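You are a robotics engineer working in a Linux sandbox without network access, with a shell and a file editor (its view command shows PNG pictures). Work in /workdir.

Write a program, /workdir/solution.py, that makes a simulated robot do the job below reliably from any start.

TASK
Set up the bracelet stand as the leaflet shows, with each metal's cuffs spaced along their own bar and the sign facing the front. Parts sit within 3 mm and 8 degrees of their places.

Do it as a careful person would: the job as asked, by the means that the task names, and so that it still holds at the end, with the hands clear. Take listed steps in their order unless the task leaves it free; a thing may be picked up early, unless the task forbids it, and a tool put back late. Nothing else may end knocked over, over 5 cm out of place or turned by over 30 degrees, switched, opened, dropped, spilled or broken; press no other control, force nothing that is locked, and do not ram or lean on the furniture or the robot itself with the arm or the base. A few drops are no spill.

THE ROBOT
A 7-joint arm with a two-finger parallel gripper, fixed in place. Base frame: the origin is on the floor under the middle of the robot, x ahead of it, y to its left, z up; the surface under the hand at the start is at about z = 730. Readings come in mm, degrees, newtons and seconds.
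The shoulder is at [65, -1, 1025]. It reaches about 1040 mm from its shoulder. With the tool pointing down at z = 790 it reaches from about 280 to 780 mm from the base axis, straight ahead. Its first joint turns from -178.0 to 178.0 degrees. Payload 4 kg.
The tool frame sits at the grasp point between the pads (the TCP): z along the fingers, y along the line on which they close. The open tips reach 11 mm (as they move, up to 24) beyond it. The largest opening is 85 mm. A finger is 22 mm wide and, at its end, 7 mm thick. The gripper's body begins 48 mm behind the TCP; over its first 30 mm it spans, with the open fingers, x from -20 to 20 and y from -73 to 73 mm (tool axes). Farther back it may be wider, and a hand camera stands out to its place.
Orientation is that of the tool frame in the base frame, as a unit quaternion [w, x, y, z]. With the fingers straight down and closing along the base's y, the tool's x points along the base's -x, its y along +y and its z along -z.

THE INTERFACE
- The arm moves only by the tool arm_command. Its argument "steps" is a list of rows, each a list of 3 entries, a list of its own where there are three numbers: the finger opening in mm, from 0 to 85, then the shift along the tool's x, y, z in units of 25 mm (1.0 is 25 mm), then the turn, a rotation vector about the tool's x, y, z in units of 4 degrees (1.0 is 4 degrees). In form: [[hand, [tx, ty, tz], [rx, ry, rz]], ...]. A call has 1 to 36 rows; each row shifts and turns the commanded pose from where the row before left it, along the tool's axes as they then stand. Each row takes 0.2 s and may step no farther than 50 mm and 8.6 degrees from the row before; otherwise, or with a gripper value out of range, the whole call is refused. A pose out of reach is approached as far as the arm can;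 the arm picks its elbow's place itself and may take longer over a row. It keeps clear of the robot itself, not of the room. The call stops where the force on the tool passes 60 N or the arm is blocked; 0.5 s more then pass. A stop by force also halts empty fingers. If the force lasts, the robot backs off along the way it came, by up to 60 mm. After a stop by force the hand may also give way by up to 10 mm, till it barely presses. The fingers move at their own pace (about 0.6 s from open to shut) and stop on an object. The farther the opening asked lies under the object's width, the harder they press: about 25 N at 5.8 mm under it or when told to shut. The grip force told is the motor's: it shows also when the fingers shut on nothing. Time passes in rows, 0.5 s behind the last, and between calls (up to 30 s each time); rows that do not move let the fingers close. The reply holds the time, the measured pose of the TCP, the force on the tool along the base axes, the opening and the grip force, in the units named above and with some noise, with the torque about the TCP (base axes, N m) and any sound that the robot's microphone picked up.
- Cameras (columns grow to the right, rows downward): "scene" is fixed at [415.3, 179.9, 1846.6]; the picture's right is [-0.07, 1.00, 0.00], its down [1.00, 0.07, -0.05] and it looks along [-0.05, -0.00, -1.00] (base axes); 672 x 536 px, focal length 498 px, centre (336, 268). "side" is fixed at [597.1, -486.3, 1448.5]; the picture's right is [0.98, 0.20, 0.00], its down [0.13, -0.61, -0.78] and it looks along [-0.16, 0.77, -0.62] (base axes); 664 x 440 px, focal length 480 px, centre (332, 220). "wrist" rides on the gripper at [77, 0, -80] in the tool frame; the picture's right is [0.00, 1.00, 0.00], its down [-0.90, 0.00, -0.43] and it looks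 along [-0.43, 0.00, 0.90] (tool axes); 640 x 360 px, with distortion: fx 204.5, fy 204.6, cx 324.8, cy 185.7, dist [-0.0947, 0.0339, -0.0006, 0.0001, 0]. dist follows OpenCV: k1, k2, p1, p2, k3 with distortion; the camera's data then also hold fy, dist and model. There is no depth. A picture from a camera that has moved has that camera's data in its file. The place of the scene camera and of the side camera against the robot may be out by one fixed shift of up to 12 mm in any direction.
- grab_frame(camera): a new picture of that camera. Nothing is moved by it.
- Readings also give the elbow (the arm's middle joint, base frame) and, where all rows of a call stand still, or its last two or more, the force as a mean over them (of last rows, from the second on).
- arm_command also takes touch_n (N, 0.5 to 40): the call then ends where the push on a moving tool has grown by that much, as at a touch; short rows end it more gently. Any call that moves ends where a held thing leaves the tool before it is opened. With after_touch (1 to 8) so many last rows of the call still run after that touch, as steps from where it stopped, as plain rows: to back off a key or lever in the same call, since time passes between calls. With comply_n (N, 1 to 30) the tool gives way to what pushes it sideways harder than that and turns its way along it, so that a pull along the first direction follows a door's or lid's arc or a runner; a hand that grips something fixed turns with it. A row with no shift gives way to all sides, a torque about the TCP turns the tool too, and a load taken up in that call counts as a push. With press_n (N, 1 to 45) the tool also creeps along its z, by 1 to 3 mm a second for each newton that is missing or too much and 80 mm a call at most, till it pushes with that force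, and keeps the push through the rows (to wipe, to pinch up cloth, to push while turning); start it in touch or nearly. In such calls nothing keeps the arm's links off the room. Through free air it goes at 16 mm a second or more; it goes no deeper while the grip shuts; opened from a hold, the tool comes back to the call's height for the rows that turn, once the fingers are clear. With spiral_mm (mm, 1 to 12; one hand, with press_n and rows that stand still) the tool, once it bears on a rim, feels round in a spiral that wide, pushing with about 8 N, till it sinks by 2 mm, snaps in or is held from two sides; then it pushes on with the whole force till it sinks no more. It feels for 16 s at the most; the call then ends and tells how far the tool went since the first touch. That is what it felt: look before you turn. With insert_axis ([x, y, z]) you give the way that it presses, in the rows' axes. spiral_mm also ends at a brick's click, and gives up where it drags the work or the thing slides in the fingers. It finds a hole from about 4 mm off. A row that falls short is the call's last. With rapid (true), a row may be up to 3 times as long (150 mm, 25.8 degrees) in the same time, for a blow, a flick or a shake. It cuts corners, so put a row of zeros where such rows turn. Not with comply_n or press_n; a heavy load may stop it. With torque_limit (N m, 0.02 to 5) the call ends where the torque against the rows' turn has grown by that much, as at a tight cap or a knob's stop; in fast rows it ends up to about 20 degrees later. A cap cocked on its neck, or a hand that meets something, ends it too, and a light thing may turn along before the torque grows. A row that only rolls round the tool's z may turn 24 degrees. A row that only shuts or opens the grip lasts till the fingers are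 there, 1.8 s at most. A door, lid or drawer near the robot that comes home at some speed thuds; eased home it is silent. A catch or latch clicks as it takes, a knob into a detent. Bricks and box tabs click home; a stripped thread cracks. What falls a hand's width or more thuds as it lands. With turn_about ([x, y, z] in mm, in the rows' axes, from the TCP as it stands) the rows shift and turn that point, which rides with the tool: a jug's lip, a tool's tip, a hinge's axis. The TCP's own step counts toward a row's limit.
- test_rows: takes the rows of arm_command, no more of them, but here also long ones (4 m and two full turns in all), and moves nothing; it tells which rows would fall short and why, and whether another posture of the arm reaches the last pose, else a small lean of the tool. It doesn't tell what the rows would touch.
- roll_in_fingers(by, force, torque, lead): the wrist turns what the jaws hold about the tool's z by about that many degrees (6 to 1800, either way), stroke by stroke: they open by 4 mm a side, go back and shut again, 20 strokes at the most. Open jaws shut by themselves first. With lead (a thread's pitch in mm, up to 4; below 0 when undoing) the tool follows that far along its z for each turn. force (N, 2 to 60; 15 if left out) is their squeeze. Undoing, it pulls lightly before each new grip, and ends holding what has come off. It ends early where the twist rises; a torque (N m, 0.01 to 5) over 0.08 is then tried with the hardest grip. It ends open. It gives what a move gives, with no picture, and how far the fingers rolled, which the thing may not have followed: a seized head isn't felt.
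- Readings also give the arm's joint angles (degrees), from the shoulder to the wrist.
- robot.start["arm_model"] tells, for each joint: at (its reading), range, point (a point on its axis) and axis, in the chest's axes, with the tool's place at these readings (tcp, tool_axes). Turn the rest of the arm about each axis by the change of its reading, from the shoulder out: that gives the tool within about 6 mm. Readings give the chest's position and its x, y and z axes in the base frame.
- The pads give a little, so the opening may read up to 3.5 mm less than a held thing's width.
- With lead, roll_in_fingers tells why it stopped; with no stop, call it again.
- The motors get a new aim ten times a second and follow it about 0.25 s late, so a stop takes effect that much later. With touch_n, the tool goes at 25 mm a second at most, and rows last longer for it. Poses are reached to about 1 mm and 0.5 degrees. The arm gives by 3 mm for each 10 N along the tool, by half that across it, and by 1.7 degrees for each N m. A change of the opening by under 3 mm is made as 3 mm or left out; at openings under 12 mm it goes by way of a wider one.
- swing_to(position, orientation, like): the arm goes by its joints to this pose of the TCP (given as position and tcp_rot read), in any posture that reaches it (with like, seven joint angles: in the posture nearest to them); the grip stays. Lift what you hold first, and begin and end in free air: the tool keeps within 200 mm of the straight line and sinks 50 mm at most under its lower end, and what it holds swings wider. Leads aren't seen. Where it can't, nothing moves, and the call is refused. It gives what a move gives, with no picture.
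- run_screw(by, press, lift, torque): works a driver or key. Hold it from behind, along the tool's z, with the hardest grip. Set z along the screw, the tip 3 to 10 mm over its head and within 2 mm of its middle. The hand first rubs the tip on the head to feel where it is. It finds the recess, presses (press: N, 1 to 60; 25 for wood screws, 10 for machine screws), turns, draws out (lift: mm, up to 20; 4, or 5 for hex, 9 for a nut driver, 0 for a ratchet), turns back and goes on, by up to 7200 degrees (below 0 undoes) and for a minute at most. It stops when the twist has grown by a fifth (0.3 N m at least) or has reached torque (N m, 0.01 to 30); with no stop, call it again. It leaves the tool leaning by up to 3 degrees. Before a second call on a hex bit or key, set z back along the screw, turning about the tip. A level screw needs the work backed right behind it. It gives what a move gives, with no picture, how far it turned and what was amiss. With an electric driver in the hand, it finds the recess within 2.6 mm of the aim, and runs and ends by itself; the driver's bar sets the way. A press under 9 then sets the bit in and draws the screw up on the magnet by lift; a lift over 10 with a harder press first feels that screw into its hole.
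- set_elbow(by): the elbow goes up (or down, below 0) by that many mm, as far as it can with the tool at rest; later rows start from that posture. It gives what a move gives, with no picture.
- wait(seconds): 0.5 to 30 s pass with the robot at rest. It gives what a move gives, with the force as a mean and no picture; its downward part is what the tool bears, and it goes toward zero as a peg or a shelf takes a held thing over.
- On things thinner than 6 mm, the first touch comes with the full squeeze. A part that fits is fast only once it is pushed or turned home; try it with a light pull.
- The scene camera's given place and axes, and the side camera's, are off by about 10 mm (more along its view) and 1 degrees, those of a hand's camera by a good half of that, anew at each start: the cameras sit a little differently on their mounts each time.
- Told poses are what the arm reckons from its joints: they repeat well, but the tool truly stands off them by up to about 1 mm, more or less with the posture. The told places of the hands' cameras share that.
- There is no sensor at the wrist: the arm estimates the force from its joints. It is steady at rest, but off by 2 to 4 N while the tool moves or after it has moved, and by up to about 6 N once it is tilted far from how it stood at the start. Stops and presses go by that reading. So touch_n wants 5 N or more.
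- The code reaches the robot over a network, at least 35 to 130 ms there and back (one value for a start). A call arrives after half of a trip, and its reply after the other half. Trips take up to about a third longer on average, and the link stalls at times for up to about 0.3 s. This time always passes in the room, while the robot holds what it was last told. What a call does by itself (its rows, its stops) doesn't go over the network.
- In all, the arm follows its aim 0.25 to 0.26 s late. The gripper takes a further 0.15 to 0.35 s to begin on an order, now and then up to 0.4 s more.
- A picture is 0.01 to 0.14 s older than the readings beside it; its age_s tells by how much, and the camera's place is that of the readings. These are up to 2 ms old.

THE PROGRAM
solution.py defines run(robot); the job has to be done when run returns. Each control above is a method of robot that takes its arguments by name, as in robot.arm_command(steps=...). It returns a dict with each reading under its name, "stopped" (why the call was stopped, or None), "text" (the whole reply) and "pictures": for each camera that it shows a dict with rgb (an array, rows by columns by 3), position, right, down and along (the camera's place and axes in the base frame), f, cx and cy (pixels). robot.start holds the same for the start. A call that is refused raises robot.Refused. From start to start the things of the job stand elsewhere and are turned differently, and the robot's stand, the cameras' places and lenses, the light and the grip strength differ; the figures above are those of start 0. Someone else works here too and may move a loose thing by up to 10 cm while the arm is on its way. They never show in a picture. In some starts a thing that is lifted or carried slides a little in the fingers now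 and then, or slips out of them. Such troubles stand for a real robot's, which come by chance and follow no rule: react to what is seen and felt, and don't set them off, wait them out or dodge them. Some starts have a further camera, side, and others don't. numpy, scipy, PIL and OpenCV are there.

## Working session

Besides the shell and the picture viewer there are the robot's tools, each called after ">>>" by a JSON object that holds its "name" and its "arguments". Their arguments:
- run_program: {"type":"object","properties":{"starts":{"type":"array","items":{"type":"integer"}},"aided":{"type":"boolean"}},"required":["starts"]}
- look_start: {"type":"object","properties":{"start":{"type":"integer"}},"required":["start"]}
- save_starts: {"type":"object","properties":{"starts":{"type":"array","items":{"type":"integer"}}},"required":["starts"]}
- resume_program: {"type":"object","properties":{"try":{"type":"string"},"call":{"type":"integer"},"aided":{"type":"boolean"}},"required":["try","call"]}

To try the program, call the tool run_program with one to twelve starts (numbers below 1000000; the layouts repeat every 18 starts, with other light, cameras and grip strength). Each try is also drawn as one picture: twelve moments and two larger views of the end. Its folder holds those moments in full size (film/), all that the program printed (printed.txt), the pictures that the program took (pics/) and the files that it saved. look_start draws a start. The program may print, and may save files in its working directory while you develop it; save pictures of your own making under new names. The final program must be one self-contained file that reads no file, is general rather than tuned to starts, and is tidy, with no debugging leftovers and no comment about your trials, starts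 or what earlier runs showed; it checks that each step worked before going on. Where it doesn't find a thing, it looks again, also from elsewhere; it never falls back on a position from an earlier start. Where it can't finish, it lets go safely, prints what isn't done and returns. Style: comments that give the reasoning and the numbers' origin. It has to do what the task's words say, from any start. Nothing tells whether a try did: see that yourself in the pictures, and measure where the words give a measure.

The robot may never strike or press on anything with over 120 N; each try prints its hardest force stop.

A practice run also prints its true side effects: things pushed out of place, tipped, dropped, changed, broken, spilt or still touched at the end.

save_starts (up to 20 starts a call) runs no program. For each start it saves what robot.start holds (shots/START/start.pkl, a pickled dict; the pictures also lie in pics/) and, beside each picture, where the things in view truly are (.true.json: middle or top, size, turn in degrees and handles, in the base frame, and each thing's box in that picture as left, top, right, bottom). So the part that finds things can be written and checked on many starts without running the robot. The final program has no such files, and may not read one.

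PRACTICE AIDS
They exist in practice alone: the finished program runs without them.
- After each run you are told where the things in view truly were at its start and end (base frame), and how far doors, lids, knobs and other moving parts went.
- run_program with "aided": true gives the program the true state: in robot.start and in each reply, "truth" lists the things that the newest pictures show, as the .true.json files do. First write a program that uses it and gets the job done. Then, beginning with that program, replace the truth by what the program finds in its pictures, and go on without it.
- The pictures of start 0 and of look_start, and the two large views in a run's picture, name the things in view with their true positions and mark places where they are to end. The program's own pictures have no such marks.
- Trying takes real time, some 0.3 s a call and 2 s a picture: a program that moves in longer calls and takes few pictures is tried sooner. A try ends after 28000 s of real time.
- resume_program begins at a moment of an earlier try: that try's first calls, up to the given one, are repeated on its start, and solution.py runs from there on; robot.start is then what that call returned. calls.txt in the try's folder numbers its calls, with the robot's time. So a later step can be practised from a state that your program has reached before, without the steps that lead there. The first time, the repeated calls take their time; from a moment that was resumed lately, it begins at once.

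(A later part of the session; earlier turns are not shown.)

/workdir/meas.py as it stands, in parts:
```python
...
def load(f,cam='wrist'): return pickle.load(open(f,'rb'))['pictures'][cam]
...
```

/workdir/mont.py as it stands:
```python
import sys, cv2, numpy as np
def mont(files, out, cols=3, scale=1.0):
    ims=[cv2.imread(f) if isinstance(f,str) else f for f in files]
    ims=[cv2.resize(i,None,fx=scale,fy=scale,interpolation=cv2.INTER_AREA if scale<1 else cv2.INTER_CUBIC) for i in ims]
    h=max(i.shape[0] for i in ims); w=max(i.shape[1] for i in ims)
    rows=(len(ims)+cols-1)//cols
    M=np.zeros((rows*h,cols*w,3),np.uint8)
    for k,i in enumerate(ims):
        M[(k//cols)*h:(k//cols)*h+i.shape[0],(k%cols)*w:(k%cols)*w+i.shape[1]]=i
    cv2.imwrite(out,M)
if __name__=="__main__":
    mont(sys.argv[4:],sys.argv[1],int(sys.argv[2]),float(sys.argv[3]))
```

>>> {"name": "run_program", "arguments": {"starts": [196,197,198,199,200,201,202,203,204,205,206,207]}}

```text
start 196: the program ran to its end; ended at 1279 s after 693 calls; force stops 0; side effects: none; picture: runs/062_start196/film.png
truly, at the start (base frame, mm): stepped side middle [491.0, 284.0, 811.0], turned -90.0 degrees; stepped side middle [491.0, 236.0, 811.0], turned -90.0 degrees; velvet bar middle [481.0, 184.0, 751.0], turned 0.0 degrees; velvet bar middle [481.0, 129.0, 751.0], turned 0.0 degrees; velvet bar middle [481.0, 74.0, 751.0], turned 0.0 degrees; copper cuff middle [451.0, -428.0, 776.0], turned -90.0 degrees; copper cuff middle [351.0, -380.0, 776.0], turned -90.0 degrees; copper cuff middle [551.0, -476.0, 776.0], turned -90.0 degrees; brass cuff middle [351.0, -476.0, 776.0], turned -90.0 degrees; brass cuff middle [451.0, -380.0, 776.0], turned -90.0 degrees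; brass cuff middle [551.0, -428.0, 776.0], turned -90.0 degrees; aluminium cuff middle [551.0, -380.0, 776.0], turned -90.0 degrees; aluminium cuff middle [451.0, -476.0, 776.0], turned -90.0 degrees; aluminium cuff middle [351.0, -428.0, 776.0], turned -90.0 degrees; shop sign middle [319.0, 144.0, 760.0], turned -90.0 degrees; ring post middle [270.0, -212.0, 767.0], turned -133.0 degrees
truly, at the end (base frame, mm): stepped side middle [422.0, 7.0, 816.0], turned -90.0 degrees; stepped side middle [421.0, -193.0, 816.0], turned -90.0 degrees; velvet bar middle [483.0, -92.0, 878.0], turned -90.0 degrees; velvet bar middle [422.0, -93.0, 848.0], turned -90.0 degrees; velvet bar middle [359.0, -92.0, 818.0], turned -90.0 degrees; copper cuff middle [359.0, -93.0, 805.0], turned -90.0 degrees; copper cuff middle [359.0, -38.0, 805.0], turned -89.0 degrees; copper cuff middle [359.0, -149.0, 805.0], turned -90.0 degrees; brass cuff middle [422.0, -38.0, 835.0], turned -90.0 degrees; brass cuff middle [422.0, -93.0, 835.0], turned -89.0 degrees; brass cuff middle [421.0, -147.0, 835.0], turned -88.0 degrees; aluminium cuff middle [483.0, -148.0, 865.0], turned -90.0 degrees; aluminium cuff middle [483.0, -92.0, 865.0], turned -88.0 degrees; aluminium cuff middle [483.0, -38.0, 865.0], turned -90.0 degrees; shop sign middle [317.0, -92.0, 765.0], turned -90.0 degrees; ring post middle [381.0, -253.0, 782.0], turned -180.0 degrees
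The stand is set up.

start 197: the program ran to its end; ended at 2808 s after 1339 calls; force stops 0; side effects: none; picture: runs/062_start197/film.png
truly, at the start (base frame, mm): stepped side middle [491.0, 284.0, 811.0], turned -90.0 degrees; stepped side middle [491.0, 236.0, 811.0], turned -90.0 degrees; velvet bar middle [481.0, 184.0, 751.0], turned 0.0 degrees; velvet bar middle [481.0, 129.0, 751.0], turned 0.0 degrees; velvet bar middle [481.0, 74.0, 751.0], turned 0.0 degrees; copper cuff middle [451.0, -428.0, 776.0], turned -90.0 degrees; copper cuff middle [351.0, -380.0, 776.0], turned -90.0 degrees; copper cuff middle [551.0, -476.0, 776.0], turned -90.0 degrees; brass cuff middle [351.0, -476.0, 776.0], turned -90.0 degrees; brass cuff middle [451.0, -380.0, 776.0], turned -90.0 degrees; brass cuff middle [551.0, -428.0, 776.0], turned -90.0 degrees; aluminium cuff middle [551.0, -380.0, 776.0], turned -90.0 degrees; aluminium cuff middle [451.0, -476.0, 776.0], turned -90.0 degrees; aluminium cuff middle [351.0, -428.0, 776.0], turned -90.0 degrees; shop sign middle [319.0, 144.0, 760.0], turned -90.0 degrees; ring post middle [563.0, -249.0, 776.0], turned -131.0 degrees
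truly, at the end (base frame, mm): stepped side middle [414.0, 13.0, 816.0], turned -92.0 degrees; stepped side middle [407.0, -187.0, 816.0], turned -92.0 degrees; velvet bar middle [472.0, -88.0, 878.0], turned -92.0 degrees; velvet bar middle [411.0, -86.0, 848.0], turned -92.0 degrees; velvet bar middle [348.0, -86.0, 818.0], turned 88.0 degrees; copper cuff middle [348.0, -85.0, 805.0], turned -90.0 degrees; copper cuff middle [350.0, -31.0, 805.0], turned -91.0 degrees; copper cuff middle [346.0, -141.0, 805.0], turned -92.0 degrees; brass cuff middle [412.0, -32.0, 835.0], turned 89.0 degrees; brass cuff middle [411.0, -88.0, 835.0], turned -92.0 degrees; brass cuff middle [409.0, -142.0, 835.0], turned -90.0 degrees; aluminium cuff middle [470.0, -143.0, 865.0], turned -92.0 degrees; aluminium cuff middle [471.0, -89.0, 865.0], turned -92.0 degrees; aluminium cuff middle [473.0, -35.0, 865.0], turned 88.0 degrees; shop sign middle [306.0, -85.0, 765.0], turned -91.0 degrees; ring post middle [366.0, -246.0, 782.0], turned 88.0 degrees
Trouble: the bar slipped out of the fingers.
Trouble: the bar slipped out of the fingers.
Trouble: the aluminium cuff slipped out of the fingers.
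Trouble: the fingers met something at the aluminium cuff.
Trouble: the fingers met something at the aluminium cuff.
Trouble: the aluminium cuff does not go into its place.
Trouble: the aluminium cuff slipped out of the fingers.
Trouble: the aluminium cuff slipped out of the fingers.
Trouble: the brass cuff slipped out of the fingers.
The stand is set up.

start 198: the program ran to its end; ended at 1228 s after 685 calls; force stops 0; side effects: none; picture: runs/062_start198/film.png
truly, at the start (base frame, mm): stepped side middle [182.0, 583.0, 811.0], turned -45.0 degrees; stepped side middle [216.0, 549.0, 811.0], turned -45.0 degrees; velvet bar middle [245.0, 506.0, 751.0], turned 45.0 degrees; velvet bar middle [284.0, 467.0, 751.0], turned 45.0 degrees; velvet bar middle [323.0, 428.0, 751.0], turned 45.0 degrees; copper cuff middle [657.0, 52.0, 776.0], turned -45.0 degrees; copper cuff middle [552.0, 15.0, 776.0], turned -45.0 degrees; copper cuff middle [762.0, 88.0, 776.0], turned -45.0 degrees; brass cuff middle [620.0, -53.0, 776.0], turned -45.0 degrees; brass cuff middle [623.0, 86.0, 776.0], turned -45.0 degrees; brass cuff middle [728.0, 122.0, 776.0], turned -45.0 degrees; aluminium cuff middle [694.0, 156.0, 776.0], turned -45.0 degrees; aluminium cuff middle [691.0, 18.0, 776.0], turned -45.0 degrees; aluminium cuff middle [586.0, -19.0, 776.0], turned -45.0 degrees; shop sign middle [159.0, 363.0, 760.0], turned -45.0 degrees; ring post middle [684.0, 219.0, 776.0], turned 79.0 degrees
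truly, at the end (base frame, mm): stepped side middle [328.0, 338.0, 816.0], turned -45.0 degrees; stepped side middle [469.0, 196.0, 816.0], turned -45.0 degrees; velvet bar middle [443.0, 311.0, 878.0], turned -45.0 degrees; velvet bar middle [398.0, 268.0, 848.0], turned -45.0 degrees; velvet bar middle [354.0, 224.0, 818.0], turned -45.0 degrees; copper cuff middle [354.0, 223.0, 805.0], turned -45.0 degrees; copper cuff middle [315.0, 261.0, 805.0], turned -45.0 degrees; copper cuff middle [394.0, 184.0, 805.0], turned -45.0 degrees; brass cuff middle [359.0, 305.0, 835.0], turned -45.0 degrees; brass cuff middle [398.0, 266.0, 835.0], turned -45.0 degrees; brass cuff middle [437.0, 228.0, 835.0], turned -44.0 degrees; aluminium cuff middle [481.0, 272.0, 865.0], turned -45.0 degrees; aluminium cuff middle [443.0, 310.0, 865.0], turned -45.0 degrees; aluminium cuff middle [404.0, 349.0, 865.0], turned -45.0 degrees; shop sign middle [325.0, 193.0, 765.0], turned -45.0 degrees; ring post middle [484.0, 126.0, 782.0], turned -46.0 degrees
The stand is set up.

start 199: the program ran to its end; ended at 1066 s after 596 calls; force stops 0; side effects: none; picture: runs/062_start199/film.png
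truly, at the start (base frame, mm): stepped side middle [252.0, 583.0, 811.0], turned -45.0 degrees; stepped side middle [286.0, 549.0, 811.0], turned -45.0 degrees; velvet bar middle [316.0, 506.0, 751.0], turned 45.0 degrees; velvet bar middle [355.0, 467.0, 751.0], turned 45.0 degrees; velvet bar middle [394.0, 428.0, 751.0], turned 45.0 degrees; copper cuff middle [728.0, 52.0, 776.0], turned -45.0 degrees; copper cuff middle [623.0, 15.0, 776.0], turned -45.0 degrees; copper cuff middle [832.0, 88.0, 776.0], turned -45.0 degrees; brass cuff middle [691.0, -53.0, 776.0], turned -45.0 degrees; brass cuff middle [694.0, 86.0, 776.0], turned -45.0 degrees; brass cuff middle [798.0, 122.0, 776.0], turned -45.0 degrees; aluminium cuff middle [764.0, 156.0, 776.0], turned -45.0 degrees; aluminium cuff middle [762.0, 18.0, 776.0], turned -45.0 degrees; aluminium cuff middle [657.0, -19.0, 776.0], turned -45.0 degrees; shop sign middle [230.0, 363.0, 760.0], turned -45.0 degrees; ring post middle [375.0, 148.0, 767.0], turned -104.0 degrees
truly, at the end (base frame, mm): stepped side middle [399.0, 338.0, 816.0], turned -45.0 degrees; stepped side middle [540.0, 196.0, 816.0], turned -45.0 degrees; velvet bar middle [514.0, 311.0, 878.0], turned -45.0 degrees; velvet bar middle [469.0, 267.0, 848.0], turned -45.0 degrees; velvet bar middle [425.0, 224.0, 818.0], turned -45.0 degrees; copper cuff middle [426.0, 223.0, 805.0], turned -45.0 degrees; copper cuff middle [387.0, 262.0, 805.0], turned -44.0 degrees; copper cuff middle [464.0, 184.0, 805.0], turned -45.0 degrees; brass cuff middle [431.0, 307.0, 835.0], turned -45.0 degrees; brass cuff middle [470.0, 267.0, 835.0], turned -45.0 degrees; brass cuff middle [508.0, 228.0, 835.0], turned -45.0 degrees; aluminium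 cuff middle [552.0, 272.0, 865.0], turned -44.0 degrees; aluminium cuff middle [514.0, 311.0, 865.0], turned -45.0 degrees; aluminium cuff middle [475.0, 350.0, 865.0], turned -45.0 degrees; shop sign middle [396.0, 193.0, 765.0], turned -45.0 degrees; ring post middle [554.0, 126.0, 782.0], turned 134.0 degrees
The stand is set up.

start 200: the program ran to its end; ended at 1236 s after 672 calls; force stops 0; side effects: none; picture: runs/062_start200/film.png
truly, at the start (base frame, mm): stepped side middle [182.0, 583.0, 811.0], turned -45.0 degrees; stepped side middle [216.0, 549.0, 811.0], turned -45.0 degrees; velvet bar middle [245.0, 506.0, 751.0], turned 45.0 degrees; velvet bar middle [284.0, 467.0, 751.0], turned 45.0 degrees; velvet bar middle [323.0, 428.0, 751.0], turned 45.0 degrees; copper cuff middle [657.0, 52.0, 776.0], turned -45.0 degrees; copper cuff middle [552.0, 15.0, 776.0], turned -45.0 degrees; copper cuff middle [762.0, 88.0, 776.0], turned -45.0 degrees; brass cuff middle [620.0, -53.0, 776.0], turned -45.0 degrees; brass cuff middle [623.0, 86.0, 776.0], turned -45.0 degrees; brass cuff middle [728.0, 122.0, 776.0], turned -45.0 degrees; aluminium cuff middle [694.0, 156.0, 776.0], turned -45.0 degrees; aluminium cuff middle [691.0, 18.0, 776.0], turned -45.0 degrees; aluminium cuff middle [586.0, -19.0, 776.0], turned -45.0 degrees; shop sign middle [159.0, 363.0, 760.0], turned -45.0 degrees; ring post middle [663.0, 230.0, 776.0], turned -20.0 degrees
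truly, at the end (base frame, mm): stepped side middle [327.0, 337.0, 816.0], turned -45.0 degrees; stepped side middle [469.0, 196.0, 816.0], turned -45.0 degrees; velvet bar middle [442.0, 311.0, 878.0], turned -45.0 degrees; velvet bar middle [398.0, 267.0, 848.0], turned -45.0 degrees; velvet bar middle [354.0, 223.0, 818.0], turned -45.0 degrees; copper cuff middle [354.0, 224.0, 805.0], turned -44.0 degrees; copper cuff middle [315.0, 262.0, 805.0], turned -45.0 degrees; copper cuff middle [393.0, 184.0, 805.0], turned -45.0 degrees; brass cuff middle [359.0, 305.0, 835.0], turned -45.0 degrees; brass cuff middle [398.0, 266.0, 835.0], turned -45.0 degrees; brass cuff middle [437.0, 228.0, 835.0], turned -45.0 degrees; aluminium cuff middle [482.0, 271.0, 865.0], turned -45.0 degrees; aluminium cuff middle [442.0, 311.0, 865.0], turned -45.0 degrees; aluminium cuff middle [404.0, 348.0, 865.0], turned -45.0 degrees; shop sign middle [326.0, 193.0, 765.0], turned -45.0 degrees; ring post middle [483.0, 126.0, 782.0], turned 135.0 degrees
The stand is set up.

start 201: the program ran to its end; ended at 1131 s after 612 calls; force stops 0; side effects: none; picture: runs/062_start201/film.png
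truly, at the start (base frame, mm): stepped side middle [252.0, 654.0, 811.0], turned -45.0 degrees; stepped side middle [286.0, 620.0, 811.0], turned -45.0 degrees; velvet bar middle [316.0, 576.0, 751.0], turned 45.0 degrees; velvet bar middle [355.0, 537.0, 751.0], turned 45.0 degrees; velvet bar middle [394.0, 499.0, 751.0], turned 45.0 degrees; copper cuff middle [728.0, 122.0, 776.0], turned -45.0 degrees; copper cuff middle [623.0, 86.0, 776.0], turned -45.0 degrees; copper cuff middle [832.0, 159.0, 776.0], turned -45.0 degrees; brass cuff middle [691.0, 18.0, 776.0], turned -45.0 degrees; brass cuff middle [694.0, 156.0, 776.0], turned -45.0 degrees; brass cuff middle [798.0, 193.0, 776.0], turned -45.0 degrees; aluminium cuff middle [764.0, 227.0, 776.0], turned -45.0 degrees; aluminium cuff middle [762.0, 88.0, 776.0], turned -45.0 degrees; aluminium cuff middle [657.0, 52.0, 776.0], turned -45.0 degrees; shop sign middle [230.0, 433.0, 760.0], turned -45.0 degrees; ring post middle [593.0, 444.0, 776.0], turned 62.0 degrees
truly, at the end (base frame, mm): stepped side middle [398.0, 408.0, 816.0], turned -45.0 degrees; stepped side middle [540.0, 267.0, 816.0], turned -45.0 degrees; velvet bar middle [513.0, 381.0, 878.0], turned -45.0 degrees; velvet bar middle [469.0, 338.0, 848.0], turned -45.0 degrees; velvet bar middle [425.0, 294.0, 818.0], turned -45.0 degrees; copper cuff middle [425.0, 294.0, 805.0], turned -45.0 degrees; copper cuff middle [386.0, 332.0, 805.0], turned -44.0 degrees; copper cuff middle [465.0, 254.0, 805.0], turned -45.0 degrees; brass cuff middle [430.0, 376.0, 835.0], turned -44.0 degrees; brass cuff middle [469.0, 337.0, 835.0], turned -45.0 degrees; brass cuff middle [508.0, 298.0, 835.0], turned -44.0 degrees; aluminium cuff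 middle [552.0, 342.0, 865.0], turned -44.0 degrees; aluminium cuff middle [513.0, 381.0, 865.0], turned -45.0 degrees; aluminium cuff middle [474.0, 419.0, 865.0], turned -44.0 degrees; shop sign middle [396.0, 264.0, 765.0], turned -45.0 degrees; ring post middle [555.0, 196.0, 782.0], turned 135.0 degrees
The stand is set up.

start 202: the program ran to its end; ended at 1200 s after 654 calls; force stops 0; side effects: none; picture: runs/062_start202/film.png
truly, at the start (base frame, mm): stepped side middle [182.0, 654.0, 811.0], turned -45.0 degrees; stepped side middle [216.0, 620.0, 811.0], turned -45.0 degrees; velvet bar middle [245.0, 576.0, 751.0], turned 45.0 degrees; velvet bar middle [284.0, 537.0, 751.0], turned 45.0 degrees; velvet bar middle [323.0, 499.0, 751.0], turned 45.0 degrees; copper cuff middle [657.0, 122.0, 776.0], turned -45.0 degrees; copper cuff middle [552.0, 86.0, 776.0], turned -45.0 degrees; copper cuff middle [762.0, 159.0, 776.0], turned -45.0 degrees; brass cuff middle [620.0, 18.0, 776.0], turned -45.0 degrees; brass cuff middle [623.0, 156.0, 776.0], turned -45.0 degrees; brass cuff middle [728.0, 193.0, 776.0], turned -45.0 degrees; aluminium cuff middle [694.0, 227.0, 776.0], turned -45.0 degrees; aluminium cuff middle [691.0, 88.0, 776.0], turned -45.0 degrees; aluminium cuff middle [586.0, 52.0, 776.0], turned -45.0 degrees; shop sign middle [159.0, 433.0, 760.0], turned -45.0 degrees; ring post middle [416.0, 105.0, 767.0], turned -86.0 degrees
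truly, at the end (base frame, mm): stepped side middle [328.0, 408.0, 816.0], turned -45.0 degrees; stepped side middle [469.0, 267.0, 816.0], turned -45.0 degrees; velvet bar middle [442.0, 382.0, 878.0], turned -45.0 degrees; velvet bar middle [399.0, 337.0, 848.0], turned -45.0 degrees; velvet bar middle [356.0, 293.0, 818.0], turned -45.0 degrees; copper cuff middle [355.0, 294.0, 805.0], turned -45.0 degrees; copper cuff middle [316.0, 332.0, 805.0], turned -45.0 degrees; copper cuff middle [394.0, 254.0, 805.0], turned -44.0 degrees; brass cuff middle [360.0, 376.0, 835.0], turned -45.0 degrees; brass cuff middle [399.0, 337.0, 835.0], turned -44.0 degrees; brass cuff middle [437.0, 298.0, 835.0], turned -45.0 degrees; aluminium cuff middle [481.0, 342.0, 865.0], turned -45.0 degrees; aluminium cuff middle [443.0, 380.0, 865.0], turned -45.0 degrees; aluminium cuff middle [404.0, 420.0, 865.0], turned -45.0 degrees; shop sign middle [326.0, 264.0, 765.0], turned -45.0 degrees; ring post middle [483.0, 196.0, 782.0], turned -45.0 degrees
The stand is set up.

start 203: the program ran to its end; ended at 1063 s after 587 calls; force stops 0; side effects: none; picture: runs/062_start203/film.png
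truly, at the start (base frame, mm): stepped side middle [491.0, 184.0, 811.0], turned -90.0 degrees; stepped side middle [491.0, 136.0, 811.0], turned -90.0 degrees; velvet bar middle [481.0, 84.0, 751.0], turned 0.0 degrees; velvet bar middle [481.0, 29.0, 751.0], turned 0.0 degrees; velvet bar middle [481.0, -26.0, 751.0], turned 0.0 degrees; copper cuff middle [451.0, -528.0, 776.0], turned -90.0 degrees; copper cuff middle [351.0, -480.0, 776.0], turned -90.0 degrees; copper cuff middle [551.0, -576.0, 776.0], turned -90.0 degrees; brass cuff middle [351.0, -576.0, 776.0], turned -90.0 degrees; brass cuff middle [451.0, -480.0, 776.0], turned -90.0 degrees; brass cuff middle [551.0, -528.0, 776.0], turned -90.0 degrees; aluminium cuff middle [551.0, -480.0, 776.0], turned -90.0 degrees; aluminium cuff middle [451.0, -576.0, 776.0], turned -90.0 degrees; aluminium cuff middle [351.0, -528.0, 776.0], turned -90.0 degrees; shop sign middle [319.0, 44.0, 760.0], turned -90.0 degrees; ring post middle [590.0, -177.0, 776.0], turned -14.0 degrees
truly, at the end (base frame, mm): stepped side middle [421.0, -93.0, 816.0], turned -90.0 degrees; stepped side middle [421.0, -293.0, 816.0], turned -90.0 degrees; velvet bar middle [483.0, -193.0, 878.0], turned -90.0 degrees; velvet bar middle [421.0, -192.0, 848.0], turned -90.0 degrees; velvet bar middle [359.0, -192.0, 818.0], turned -90.0 degrees; copper cuff middle [360.0, -193.0, 805.0], turned -90.0 degrees; copper cuff middle [359.0, -138.0, 805.0], turned -90.0 degrees; copper cuff middle [359.0, -248.0, 805.0], turned -90.0 degrees; brass cuff middle [421.0, -138.0, 835.0], turned -90.0 degrees; brass cuff middle [421.0, -193.0, 835.0], turned -90.0 degrees; brass cuff middle [421.0, -248.0, 835.0], turned -90.0 degrees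; aluminium cuff middle [483.0, -248.0, 865.0], turned -90.0 degrees; aluminium cuff middle [483.0, -193.0, 865.0], turned -90.0 degrees; aluminium cuff middle [483.0, -138.0, 865.0], turned -90.0 degrees; shop sign middle [317.0, -193.0, 765.0], turned -90.0 degrees; ring post middle [381.0, -353.0, 782.0], turned -180.0 degrees
The stand is set up.

start 204: the program ran to its end; ended at 1137 s after 615 calls; force stops 0; side effects: none; picture: runs/062_start204/film.png
truly, at the start (base frame, mm): stepped side middle [441.0, 284.0, 811.0], turned -90.0 degrees; stepped side middle [441.0, 236.0, 811.0], turned -90.0 degrees; velvet bar middle [431.0, 184.0, 751.0], turned 0.0 degrees; velvet bar middle [431.0, 129.0, 751.0], turned 0.0 degrees; velvet bar middle [431.0, 74.0, 751.0], turned 0.0 degrees; copper cuff middle [401.0, -428.0, 776.0], turned -90.0 degrees; copper cuff middle [301.0, -380.0, 776.0], turned -90.0 degrees; copper cuff middle [501.0, -476.0, 776.0], turned -90.0 degrees; brass cuff middle [301.0, -476.0, 776.0], turned -90.0 degrees; brass cuff middle [401.0, -380.0, 776.0], turned -90.0 degrees; brass cuff middle [501.0, -428.0, 776.0], turned -90.0 degrees; aluminium cuff middle [501.0, -380.0, 776.0], turned -90.0 degrees; aluminium cuff middle [401.0, -476.0, 776.0], turned -90.0 degrees; aluminium cuff middle [301.0, -428.0, 776.0], turned -90.0 degrees; shop sign middle [269.0, 144.0, 760.0], turned -90.0 degrees; ring post middle [532.0, -329.0, 776.0], turned 55.0 degrees
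truly, at the end (base frame, mm): stepped side middle [371.0, 7.0, 816.0], turned -90.0 degrees; stepped side middle [371.0, -193.0, 816.0], turned -90.0 degrees; velvet bar middle [433.0, -93.0, 878.0], turned -90.0 degrees; velvet bar middle [371.0, -93.0, 848.0], turned -90.0 degrees; velvet bar middle [309.0, -93.0, 818.0], turned -90.0 degrees; copper cuff middle [310.0, -93.0, 805.0], turned -88.0 degrees; copper cuff middle [310.0, -38.0, 805.0], turned -88.0 degrees; copper cuff middle [309.0, -148.0, 805.0], turned -89.0 degrees; brass cuff middle [372.0, -37.0, 835.0], turned -88.0 degrees; brass cuff middle [371.0, -93.0, 835.0], turned -89.0 degrees; brass cuff middle [371.0, -147.0, 835.0], turned -88.0 degrees; aluminium cuff middle [433.0, -148.0, 865.0], turned -89.0 degrees; aluminium cuff middle [433.0, -93.0, 865.0], turned -89.0 degrees; aluminium cuff middle [433.0, -38.0, 865.0], turned -90.0 degrees; shop sign middle [267.0, -93.0, 765.0], turned -90.0 degrees; ring post middle [331.0, -253.0, 782.0], turned -89.0 degrees
The stand is set up.

start 205: the program ran to its end; ended at 1677 s after 858 calls; force stops 0; side effects: none; picture: runs/062_start205/film.png
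truly, at the start (base frame, mm): stepped side middle [491.0, 334.0, 811.0], turned -90.0 degrees; stepped side middle [491.0, 286.0, 811.0], turned -90.0 degrees; velvet bar middle [481.0, 234.0, 751.0], turned 0.0 degrees; velvet bar middle [481.0, 179.0, 751.0], turned 0.0 degrees; velvet bar middle [481.0, 124.0, 751.0], turned 0.0 degrees; copper cuff middle [451.0, -378.0, 776.0], turned -90.0 degrees; copper cuff middle [351.0, -330.0, 776.0], turned -90.0 degrees; copper cuff middle [551.0, -426.0, 776.0], turned -90.0 degrees; brass cuff middle [351.0, -426.0, 776.0], turned -90.0 degrees; brass cuff middle [451.0, -330.0, 776.0], turned -90.0 degrees; brass cuff middle [551.0, -378.0, 776.0], turned -90.0 degrees; aluminium cuff middle [551.0, -330.0, 776.0], turned -90.0 degrees; aluminium cuff middle [451.0, -426.0, 776.0], turned -90.0 degrees; aluminium cuff middle [351.0, -378.0, 776.0], turned -90.0 degrees; shop sign middle [319.0, 194.0, 760.0], turned -90.0 degrees; ring post middle [643.0, 92.0, 767.0], turned -41.0 degrees
truly, at the end (base frame, mm): stepped side middle [422.0, 57.0, 816.0], turned -90.0 degrees; stepped side middle [421.0, -143.0, 816.0], turned -90.0 degrees; velvet bar middle [483.0, -42.0, 878.0], turned -90.0 degrees; velvet bar middle [422.0, -43.0, 848.0], turned -90.0 degrees; velvet bar middle [360.0, -43.0, 818.0], turned 90.0 degrees; copper cuff middle [360.0, -43.0, 805.0], turned -89.0 degrees; copper cuff middle [359.0, 12.0, 805.0], turned -90.0 degrees; copper cuff middle [359.0, -98.0, 805.0], turned -90.0 degrees; brass cuff middle [422.0, 12.0, 835.0], turned -89.0 degrees; brass cuff middle [422.0, -43.0, 835.0], turned -89.0 degrees; brass cuff middle [421.0, -98.0, 835.0], turned -89.0 degrees; aluminium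 cuff middle [483.0, -97.0, 865.0], turned -88.0 degrees; aluminium cuff middle [484.0, -43.0, 865.0], turned -90.0 degrees; aluminium cuff middle [484.0, 12.0, 865.0], turned -90.0 degrees; shop sign middle [317.0, -43.0, 765.0], turned -90.0 degrees; ring post middle [381.0, -203.0, 782.0], turned 0.0 degrees
Trouble: the bar slipped out of the fingers.
Trouble: the bar slipped out of the fingers.
Trouble: the fingers, at 13 mm, do not hold the aluminium cuff as they should.
Trouble: the aluminium cuff catches on something.
Trouble: the fingers, at 22 mm, do not hold the silver ring as they should.
Trouble: the fingers, at 22 mm, do not hold the silver ring as they should.
Trouble: the fingers, at 22 mm, do not hold the silver ring as they should.
The stand is set up.

start 206: the program ran to its end; ended at 2264 s after 1022 calls; force stops 0; side effects: none; picture: runs/062_start206/film.png
truly, at the start (base frame, mm): stepped side middle [252.0, 513.0, 811.0], turned -45.0 degrees; stepped side middle [286.0, 479.0, 811.0], turned -45.0 degrees; velvet bar middle [316.0, 435.0, 751.0], turned 45.0 degrees; velvet bar middle [355.0, 396.0, 751.0], turned 45.0 degrees; velvet bar middle [394.0, 357.0, 751.0], turned 45.0 degrees; copper cuff middle [728.0, -19.0, 776.0], turned -45.0 degrees; copper cuff middle [623.0, -56.0, 776.0], turned -45.0 degrees; copper cuff middle [832.0, 18.0, 776.0], turned -45.0 degrees; brass cuff middle [691.0, -124.0, 776.0], turned -45.0 degrees; brass cuff middle [694.0, 15.0, 776.0], turned -45.0 degrees; brass cuff middle [798.0, 52.0, 776.0], turned -45.0 degrees; aluminium cuff middle [764.0, 86.0, 776.0], turned -45.0 degrees; aluminium cuff middle [762.0, -53.0, 776.0], turned -45.0 degrees; aluminium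 cuff middle [657.0, -90.0, 776.0], turned -45.0 degrees; shop sign middle [230.0, 292.0, 760.0], turned -45.0 degrees; ring post middle [631.0, 3.0, 776.0], turned 48.0 degrees
truly, at the end (base frame, mm): stepped side middle [399.0, 268.0, 816.0], turned -45.0 degrees; stepped side middle [540.0, 126.0, 816.0], turned -45.0 degrees; velvet bar middle [514.0, 241.0, 878.0], turned -45.0 degrees; velvet bar middle [470.0, 197.0, 848.0], turned -45.0 degrees; velvet bar middle [426.0, 152.0, 818.0], turned -45.0 degrees; copper cuff middle [427.0, 151.0, 805.0], turned -45.0 degrees; copper cuff middle [388.0, 191.0, 805.0], turned -45.0 degrees; copper cuff middle [465.0, 114.0, 805.0], turned -45.0 degrees; brass cuff middle [432.0, 235.0, 835.0], turned -45.0 degrees; brass cuff middle [470.0, 196.0, 835.0], turned -45.0 degrees; brass cuff middle [509.0, 158.0, 835.0], turned -45.0 degrees; aluminium cuff middle [553.0, 202.0, 865.0], turned -45.0 degrees; aluminium cuff middle [514.0, 240.0, 865.0], turned -45.0 degrees; aluminium cuff middle [474.0, 280.0, 865.0], turned -44.0 degrees; shop sign middle [397.0, 123.0, 765.0], turned -45.0 degrees; ring post middle [555.0, 55.0, 782.0], turned -135.0 degrees
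The stand is set up.

start 207: the program ran to its end; ended at 1582 s after 848 calls; force stops 0; side effects: none; picture: runs/062_start207/film.png
truly, at the start (base frame, mm): stepped side middle [217.0, 619.0, 811.0], turned -45.0 degrees; stepped side middle [251.0, 585.0, 811.0], turned -45.0 degrees; velvet bar middle [281.0, 541.0, 751.0], turned 45.0 degrees; velvet bar middle [320.0, 502.0, 751.0], turned 45.0 degrees; velvet bar middle [359.0, 463.0, 751.0], turned 45.0 degrees; copper cuff middle [692.0, 87.0, 776.0], turned -45.0 degrees; copper cuff middle [588.0, 50.0, 776.0], turned -45.0 degrees; copper cuff middle [797.0, 124.0, 776.0], turned -45.0 degrees; brass cuff middle [655.0, -18.0, 776.0], turned -45.0 degrees; brass cuff middle [658.0, 121.0, 776.0], turned -45.0 degrees; brass cuff middle [763.0, 158.0, 776.0], turned -45.0 degrees; aluminium cuff middle [729.0, 192.0, 776.0], turned -45.0 degrees; aluminium cuff middle [726.0, 53.0, 776.0], turned -45.0 degrees; aluminium cuff middle [622.0, 16.0, 776.0], turned -45.0 degrees; shop sign middle [194.0, 398.0, 760.0], turned -45.0 degrees; ring post middle [510.0, 560.0, 767.0], turned 20.0 degrees
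truly, at the end (base frame, mm): stepped side middle [363.0, 373.0, 816.0], turned -45.0 degrees; stepped side middle [505.0, 232.0, 816.0], turned -45.0 degrees; velvet bar middle [478.0, 347.0, 878.0], turned -45.0 degrees; velvet bar middle [433.0, 303.0, 848.0], turned -45.0 degrees; velvet bar middle [390.0, 259.0, 818.0], turned -45.0 degrees; copper cuff middle [390.0, 259.0, 805.0], turned -45.0 degrees; copper cuff middle [351.0, 297.0, 805.0], turned -45.0 degrees; copper cuff middle [429.0, 221.0, 805.0], turned -44.0 degrees; brass cuff middle [395.0, 342.0, 835.0], turned -45.0 degrees; brass cuff middle [434.0, 302.0, 835.0], turned -45.0 degrees; brass cuff middle [472.0, 265.0, 835.0], turned -44.0 degrees; aluminium cuff middle [517.0, 308.0, 865.0], turned -45.0 degrees; aluminium cuff middle [478.0, 346.0, 865.0], turned -45.0 degrees; aluminium cuff middle [440.0, 384.0, 865.0], turned -45.0 degrees; shop sign middle [361.0, 229.0, 765.0], turned -45.0 degrees; ring post middle [519.0, 161.0, 782.0], turned -45.0 degrees
Trouble: the post slipped out of the fingers.
The stand is set up.
```

```bash
cd /workdir && cat t85.py; ls runs/062_start196/ runs/062_start196/film | head -50; ls runs/062_start196/pics | tail -12; python3 t85.py 062 -1
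```

```text
"""end pictures of a run prefix: the three review views"""
import sys,glob,cv2,numpy as np
from mont import mont
ims=[]
for d in sorted(glob.glob(f'runs/{sys.argv[1]}*')):
    fs=sorted(glob.glob(d+'/pics/*wrist.png'),key=lambda f:int(f.split('/')[-1].split('_')[0]))
    im=cv2.imread(fs[int(sys.argv[2])])[20:290,130:510].copy(); cv2.putText(im,d[-3:],(3,16),0,0.55,(255,0,0),2); ims.append(im)
mont(ims,'v_a.png',4,1.0)
runs/062_start196/:
calls.txt
film
film.png
pics
printed.txt
solution.py

runs/062_start196/film:
00_0s.png
01_48s.png
02_89s.png
03_152s.png
04_226s.png
05_320s.png
06_398s.png
07_551s.png
08_766s.png
09_998s.png
10_1109s.png
11_1279s.png
732_wrist.json
732_wrist.png
735_wrist.json
735_wrist.png
738_wrist.json
738_wrist.png
741_wrist.json
741_wrist.png
743_wrist.json
743_wrist.png
745_wrist.json
745_wrist.png
```

View /workdir/v_a.png

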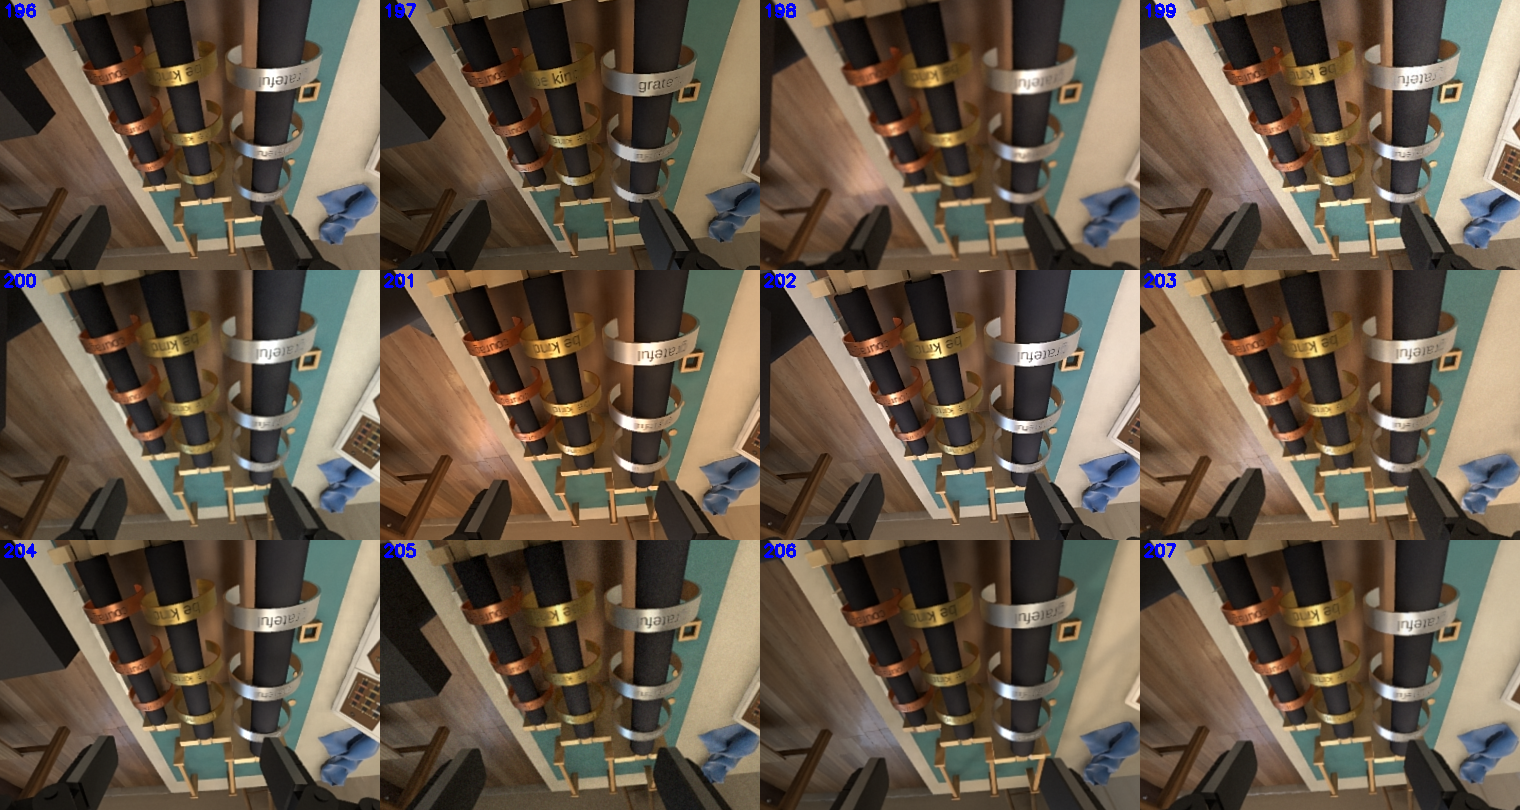

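```bash
cd /workdir && cat > t111.py <<'E'
"""crops round the post and the sign in the last pictures that show them"""
import sys,glob,json,re,cv2,numpy as np
from mont import mont
ends={196:(381,-253),197:(366,-246),198:(484,126),199:(554,126),200:(483,126),201:(555,196),202:(483,196),203:(381,-353),204:(331,-253),205:(381,-203),206:(555,55),207:(519,161)}
ims=[]
for d in sorted(glob.glob('runs/062*')):
    n=int(d[-3:]); P=np.array([*ends[n],775.])
    fs=sorted(glob.glob(d+'/pics/*wrist.png'),key=lambda f:int(f.split('/')[-1].split('_')[0]))
    best=None
    for k,f in enumerate(fs[::-1][:14]):
        c=json.load(open(f[:-3]+'json')); q=P-np.array(c['position'])
        x,y,z=q@c['right'],q@c['down'],q@c['along']
        if z<20: continue
        u,v=c['cx']+c['f']*x/z,c['cy']+c['f']*y/z
        if 80<u<560 and 50<v<300:
            if best is None or np.linalg.norm(q)<best[0]-15: best=(np.linalg.norm(q),k,f,u,v)
    r,k,f,u,v=best; print(n,k,round(r))
    im=cv2.getRectSubPix(cv2.imread(f),(130,110),(u,v)); im=cv2.resize(im,None,fx=3,fy=3,interpolation=cv2.INTER_CUBIC)
    cv2.putText(im,f'{n} -{k+1}',(3,16),0,0.55,(255,0,0),2); ims.append(im)
mont(ims,'v_a.png',4,1.0)
E
python3 t111.py; ls *leaf* 2>/dev/null
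```

```text
196 13 181
197 11 234
198 13 180
199 13 190
200 3 229
201 13 187
202 13 180
203 13 179
204 13 180
205 13 179
206 13 195
207 13 189
```

View /workdir/v_a.png

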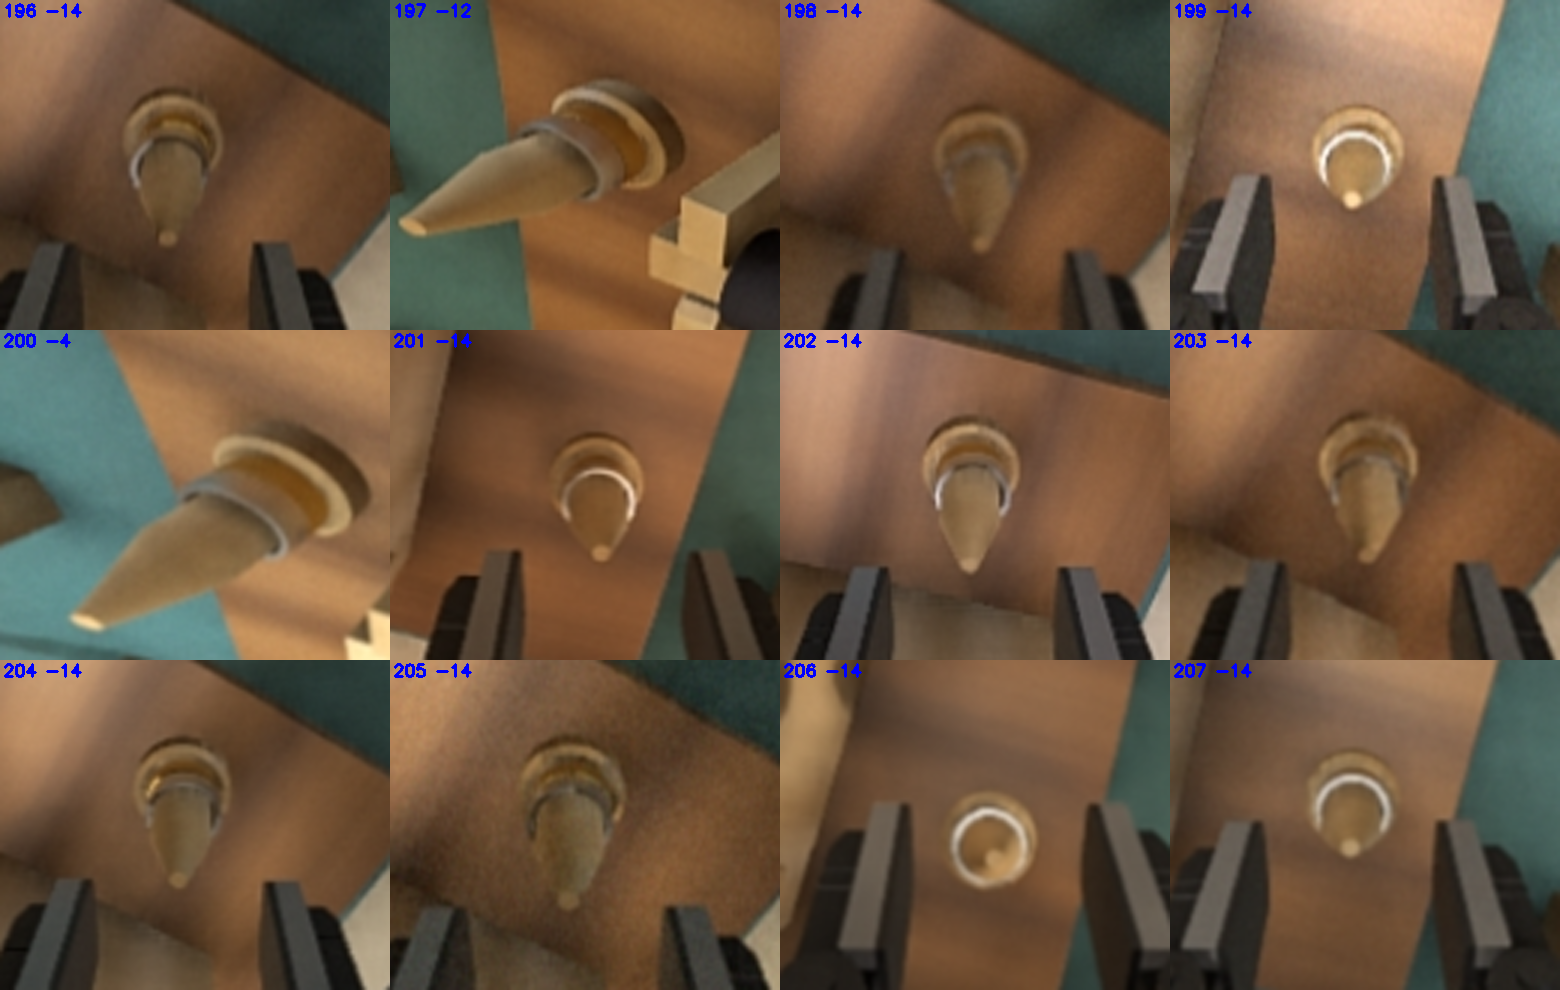

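View /workdir/runs/062_start197/film.png

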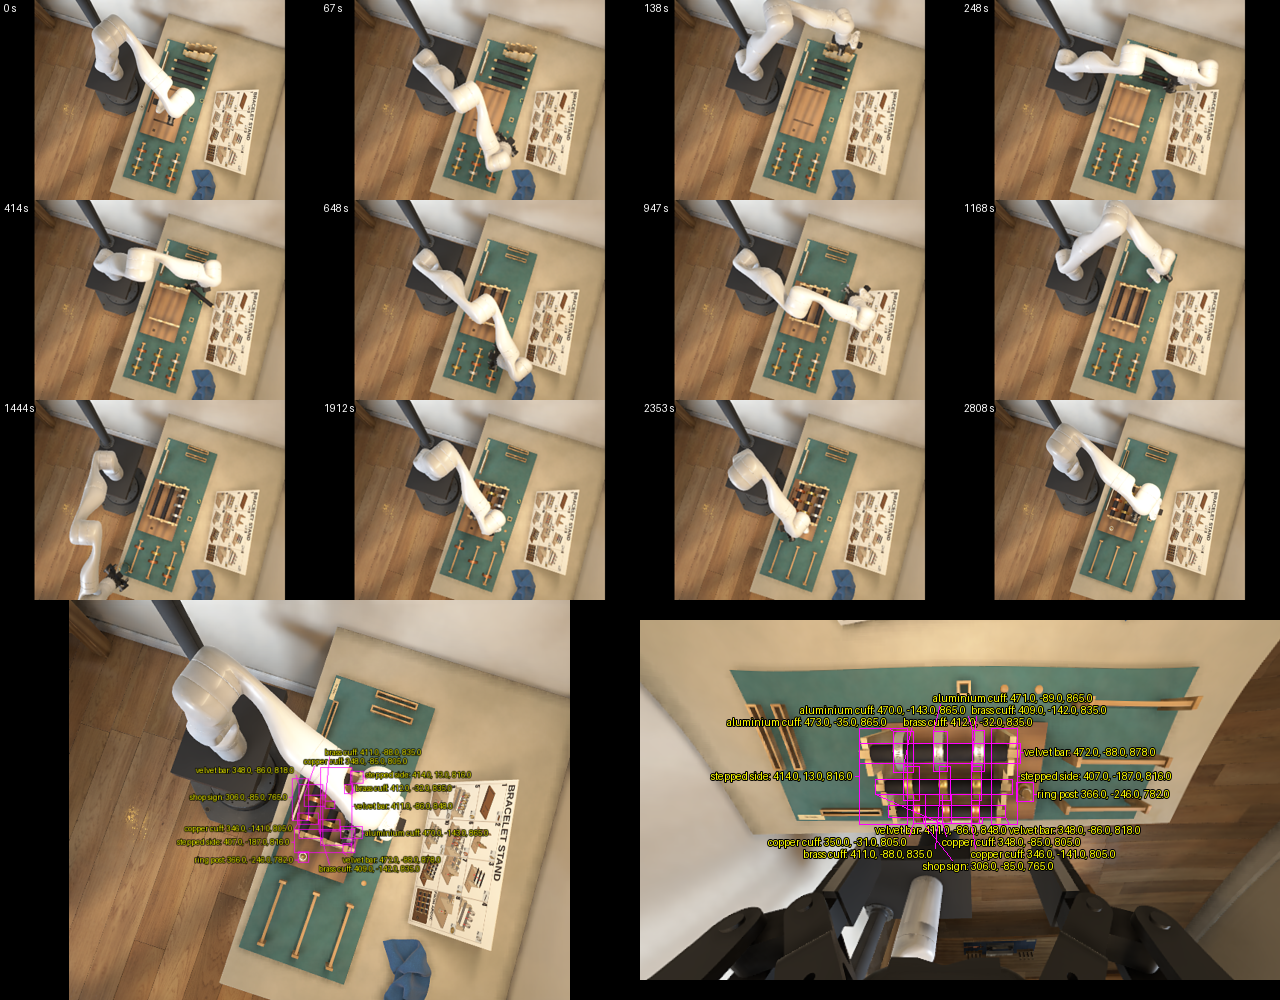

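```bash
cd /workdir && cat > t112.py <<'E'
"""oblique crops round the post in the last pictures"""
import sys,glob,json,re,cv2,numpy as np
from mont import mont
ends={196:(381,-253),197:(366,-246),198:(484,126),199:(554,126),200:(483,126),201:(555,196),202:(483,196),203:(381,-353),204:(331,-253),205:(381,-203),206:(555,55),207:(519,161)}
ims=[]
for d in sorted(glob.glob('runs/062*')):
    n=int(d[-3:]); P=np.array([*ends[n],775.])
    fs=sorted(glob.glob(d+'/pics/*wrist.png'),key=lambda f:int(f.split('/')[-1].split('_')[0]))
    best=None
    for k,f in enumerate(fs[::-1][:5]):
        c=json.load(open(f[:-3]+'json')); q=P-np.array(c['position'])
        x,y,z=q@c['right'],q@c['down'],q@c['along']
        if z<20: continue
        u,v=c['cx']+c['f']*x/z,c['cy']+c['f']*y/z
        if 60<u<580 and 40<v<320:
            if best is None or np.linalg.norm(q)<best[0]-15: best=(np.linalg.norm(q),k,f,u,v)
    r,k,f,u,v=best; print(n,k,round(r))
    im=cv2.getRectSubPix(cv2.imread(f),(130,100),(u,v)); im=cv2.resize(im,None,fx=2.5,fy=2.5,interpolation=cv2.INTER_CUBIC)
    cv2.putText(im,f'{n} -{k+1}',(3,16),0,0.55,(255,0,0),2); ims.append(im)
mont(ims,'v_a.png',4,1.0)
E
python3 t112.py; ls *.png | head -50; grep -n -i "leaflet\|engrav\|either way\|symmetr" solution.py | head -30
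```

```text
196 4 295
197 1 321
198 1 303
199 1 311
200 3 229
201 1 311
202 3 226
203 3 229
204 1 314
205 4 309
206 1 319
207 3 214
v_a.png
v_b.png
1:"""Sets up the bracelet stand in the order of its leaflet.
5:cuff racks), v to the back (to the leaflet), z up. Lengths are in mm, angles in degrees, poses are
9:parts on the finished stand are read off the leaflet. Where the kit lies, how the hand camera sits
275:CUFF_METALS = ("copper", "brass", "aluminium")       # front to back, as the leaflet shows
366:# The leaflet is an A3 card that leans back by 30 degrees on a prop; its origin is mid its foot.
367:LEAFLET = Shape([moved_edges(turn(X, 60), flat_edges((0, 148, 0), (420, 297), 0, 10))],
602:    """The six entries of the symmetric product of vectors, scaled so that dot products hold."""
1463:def find_leaflet(bench, leaflet, views):
1466:        view.explain(bench.ground, bench.solids([leaflet]))
1468:    fits = [fit(LEAFLET, T, views, [], (20, 20, 0.3, 1, 0.2, 4), reaches=(9, 6, 4, 2.5))
1469:            for T in scan(LEAFLET, turns, views, [], (-90, 270, 100), (135, 455, 115), 5, 4)]
1470:    leaflet.T = max(fits, key=lambda result: result[1])[0]
2384:# One step of the leaflet: parts that are all alike, and their places on the board in the order of filling.
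2397:    """Finds the kit, and returns the leaflet's steps."""
2402:    leaflet = Thing("leaflet", LEAFLET, shift(50, 230, TABLE_Z))
2403:    bench.things = [*sides, *bars, *cuffs, sign, leaflet, post, *rings]
2411:    find_leaflet(bench, leaflet, views)
```

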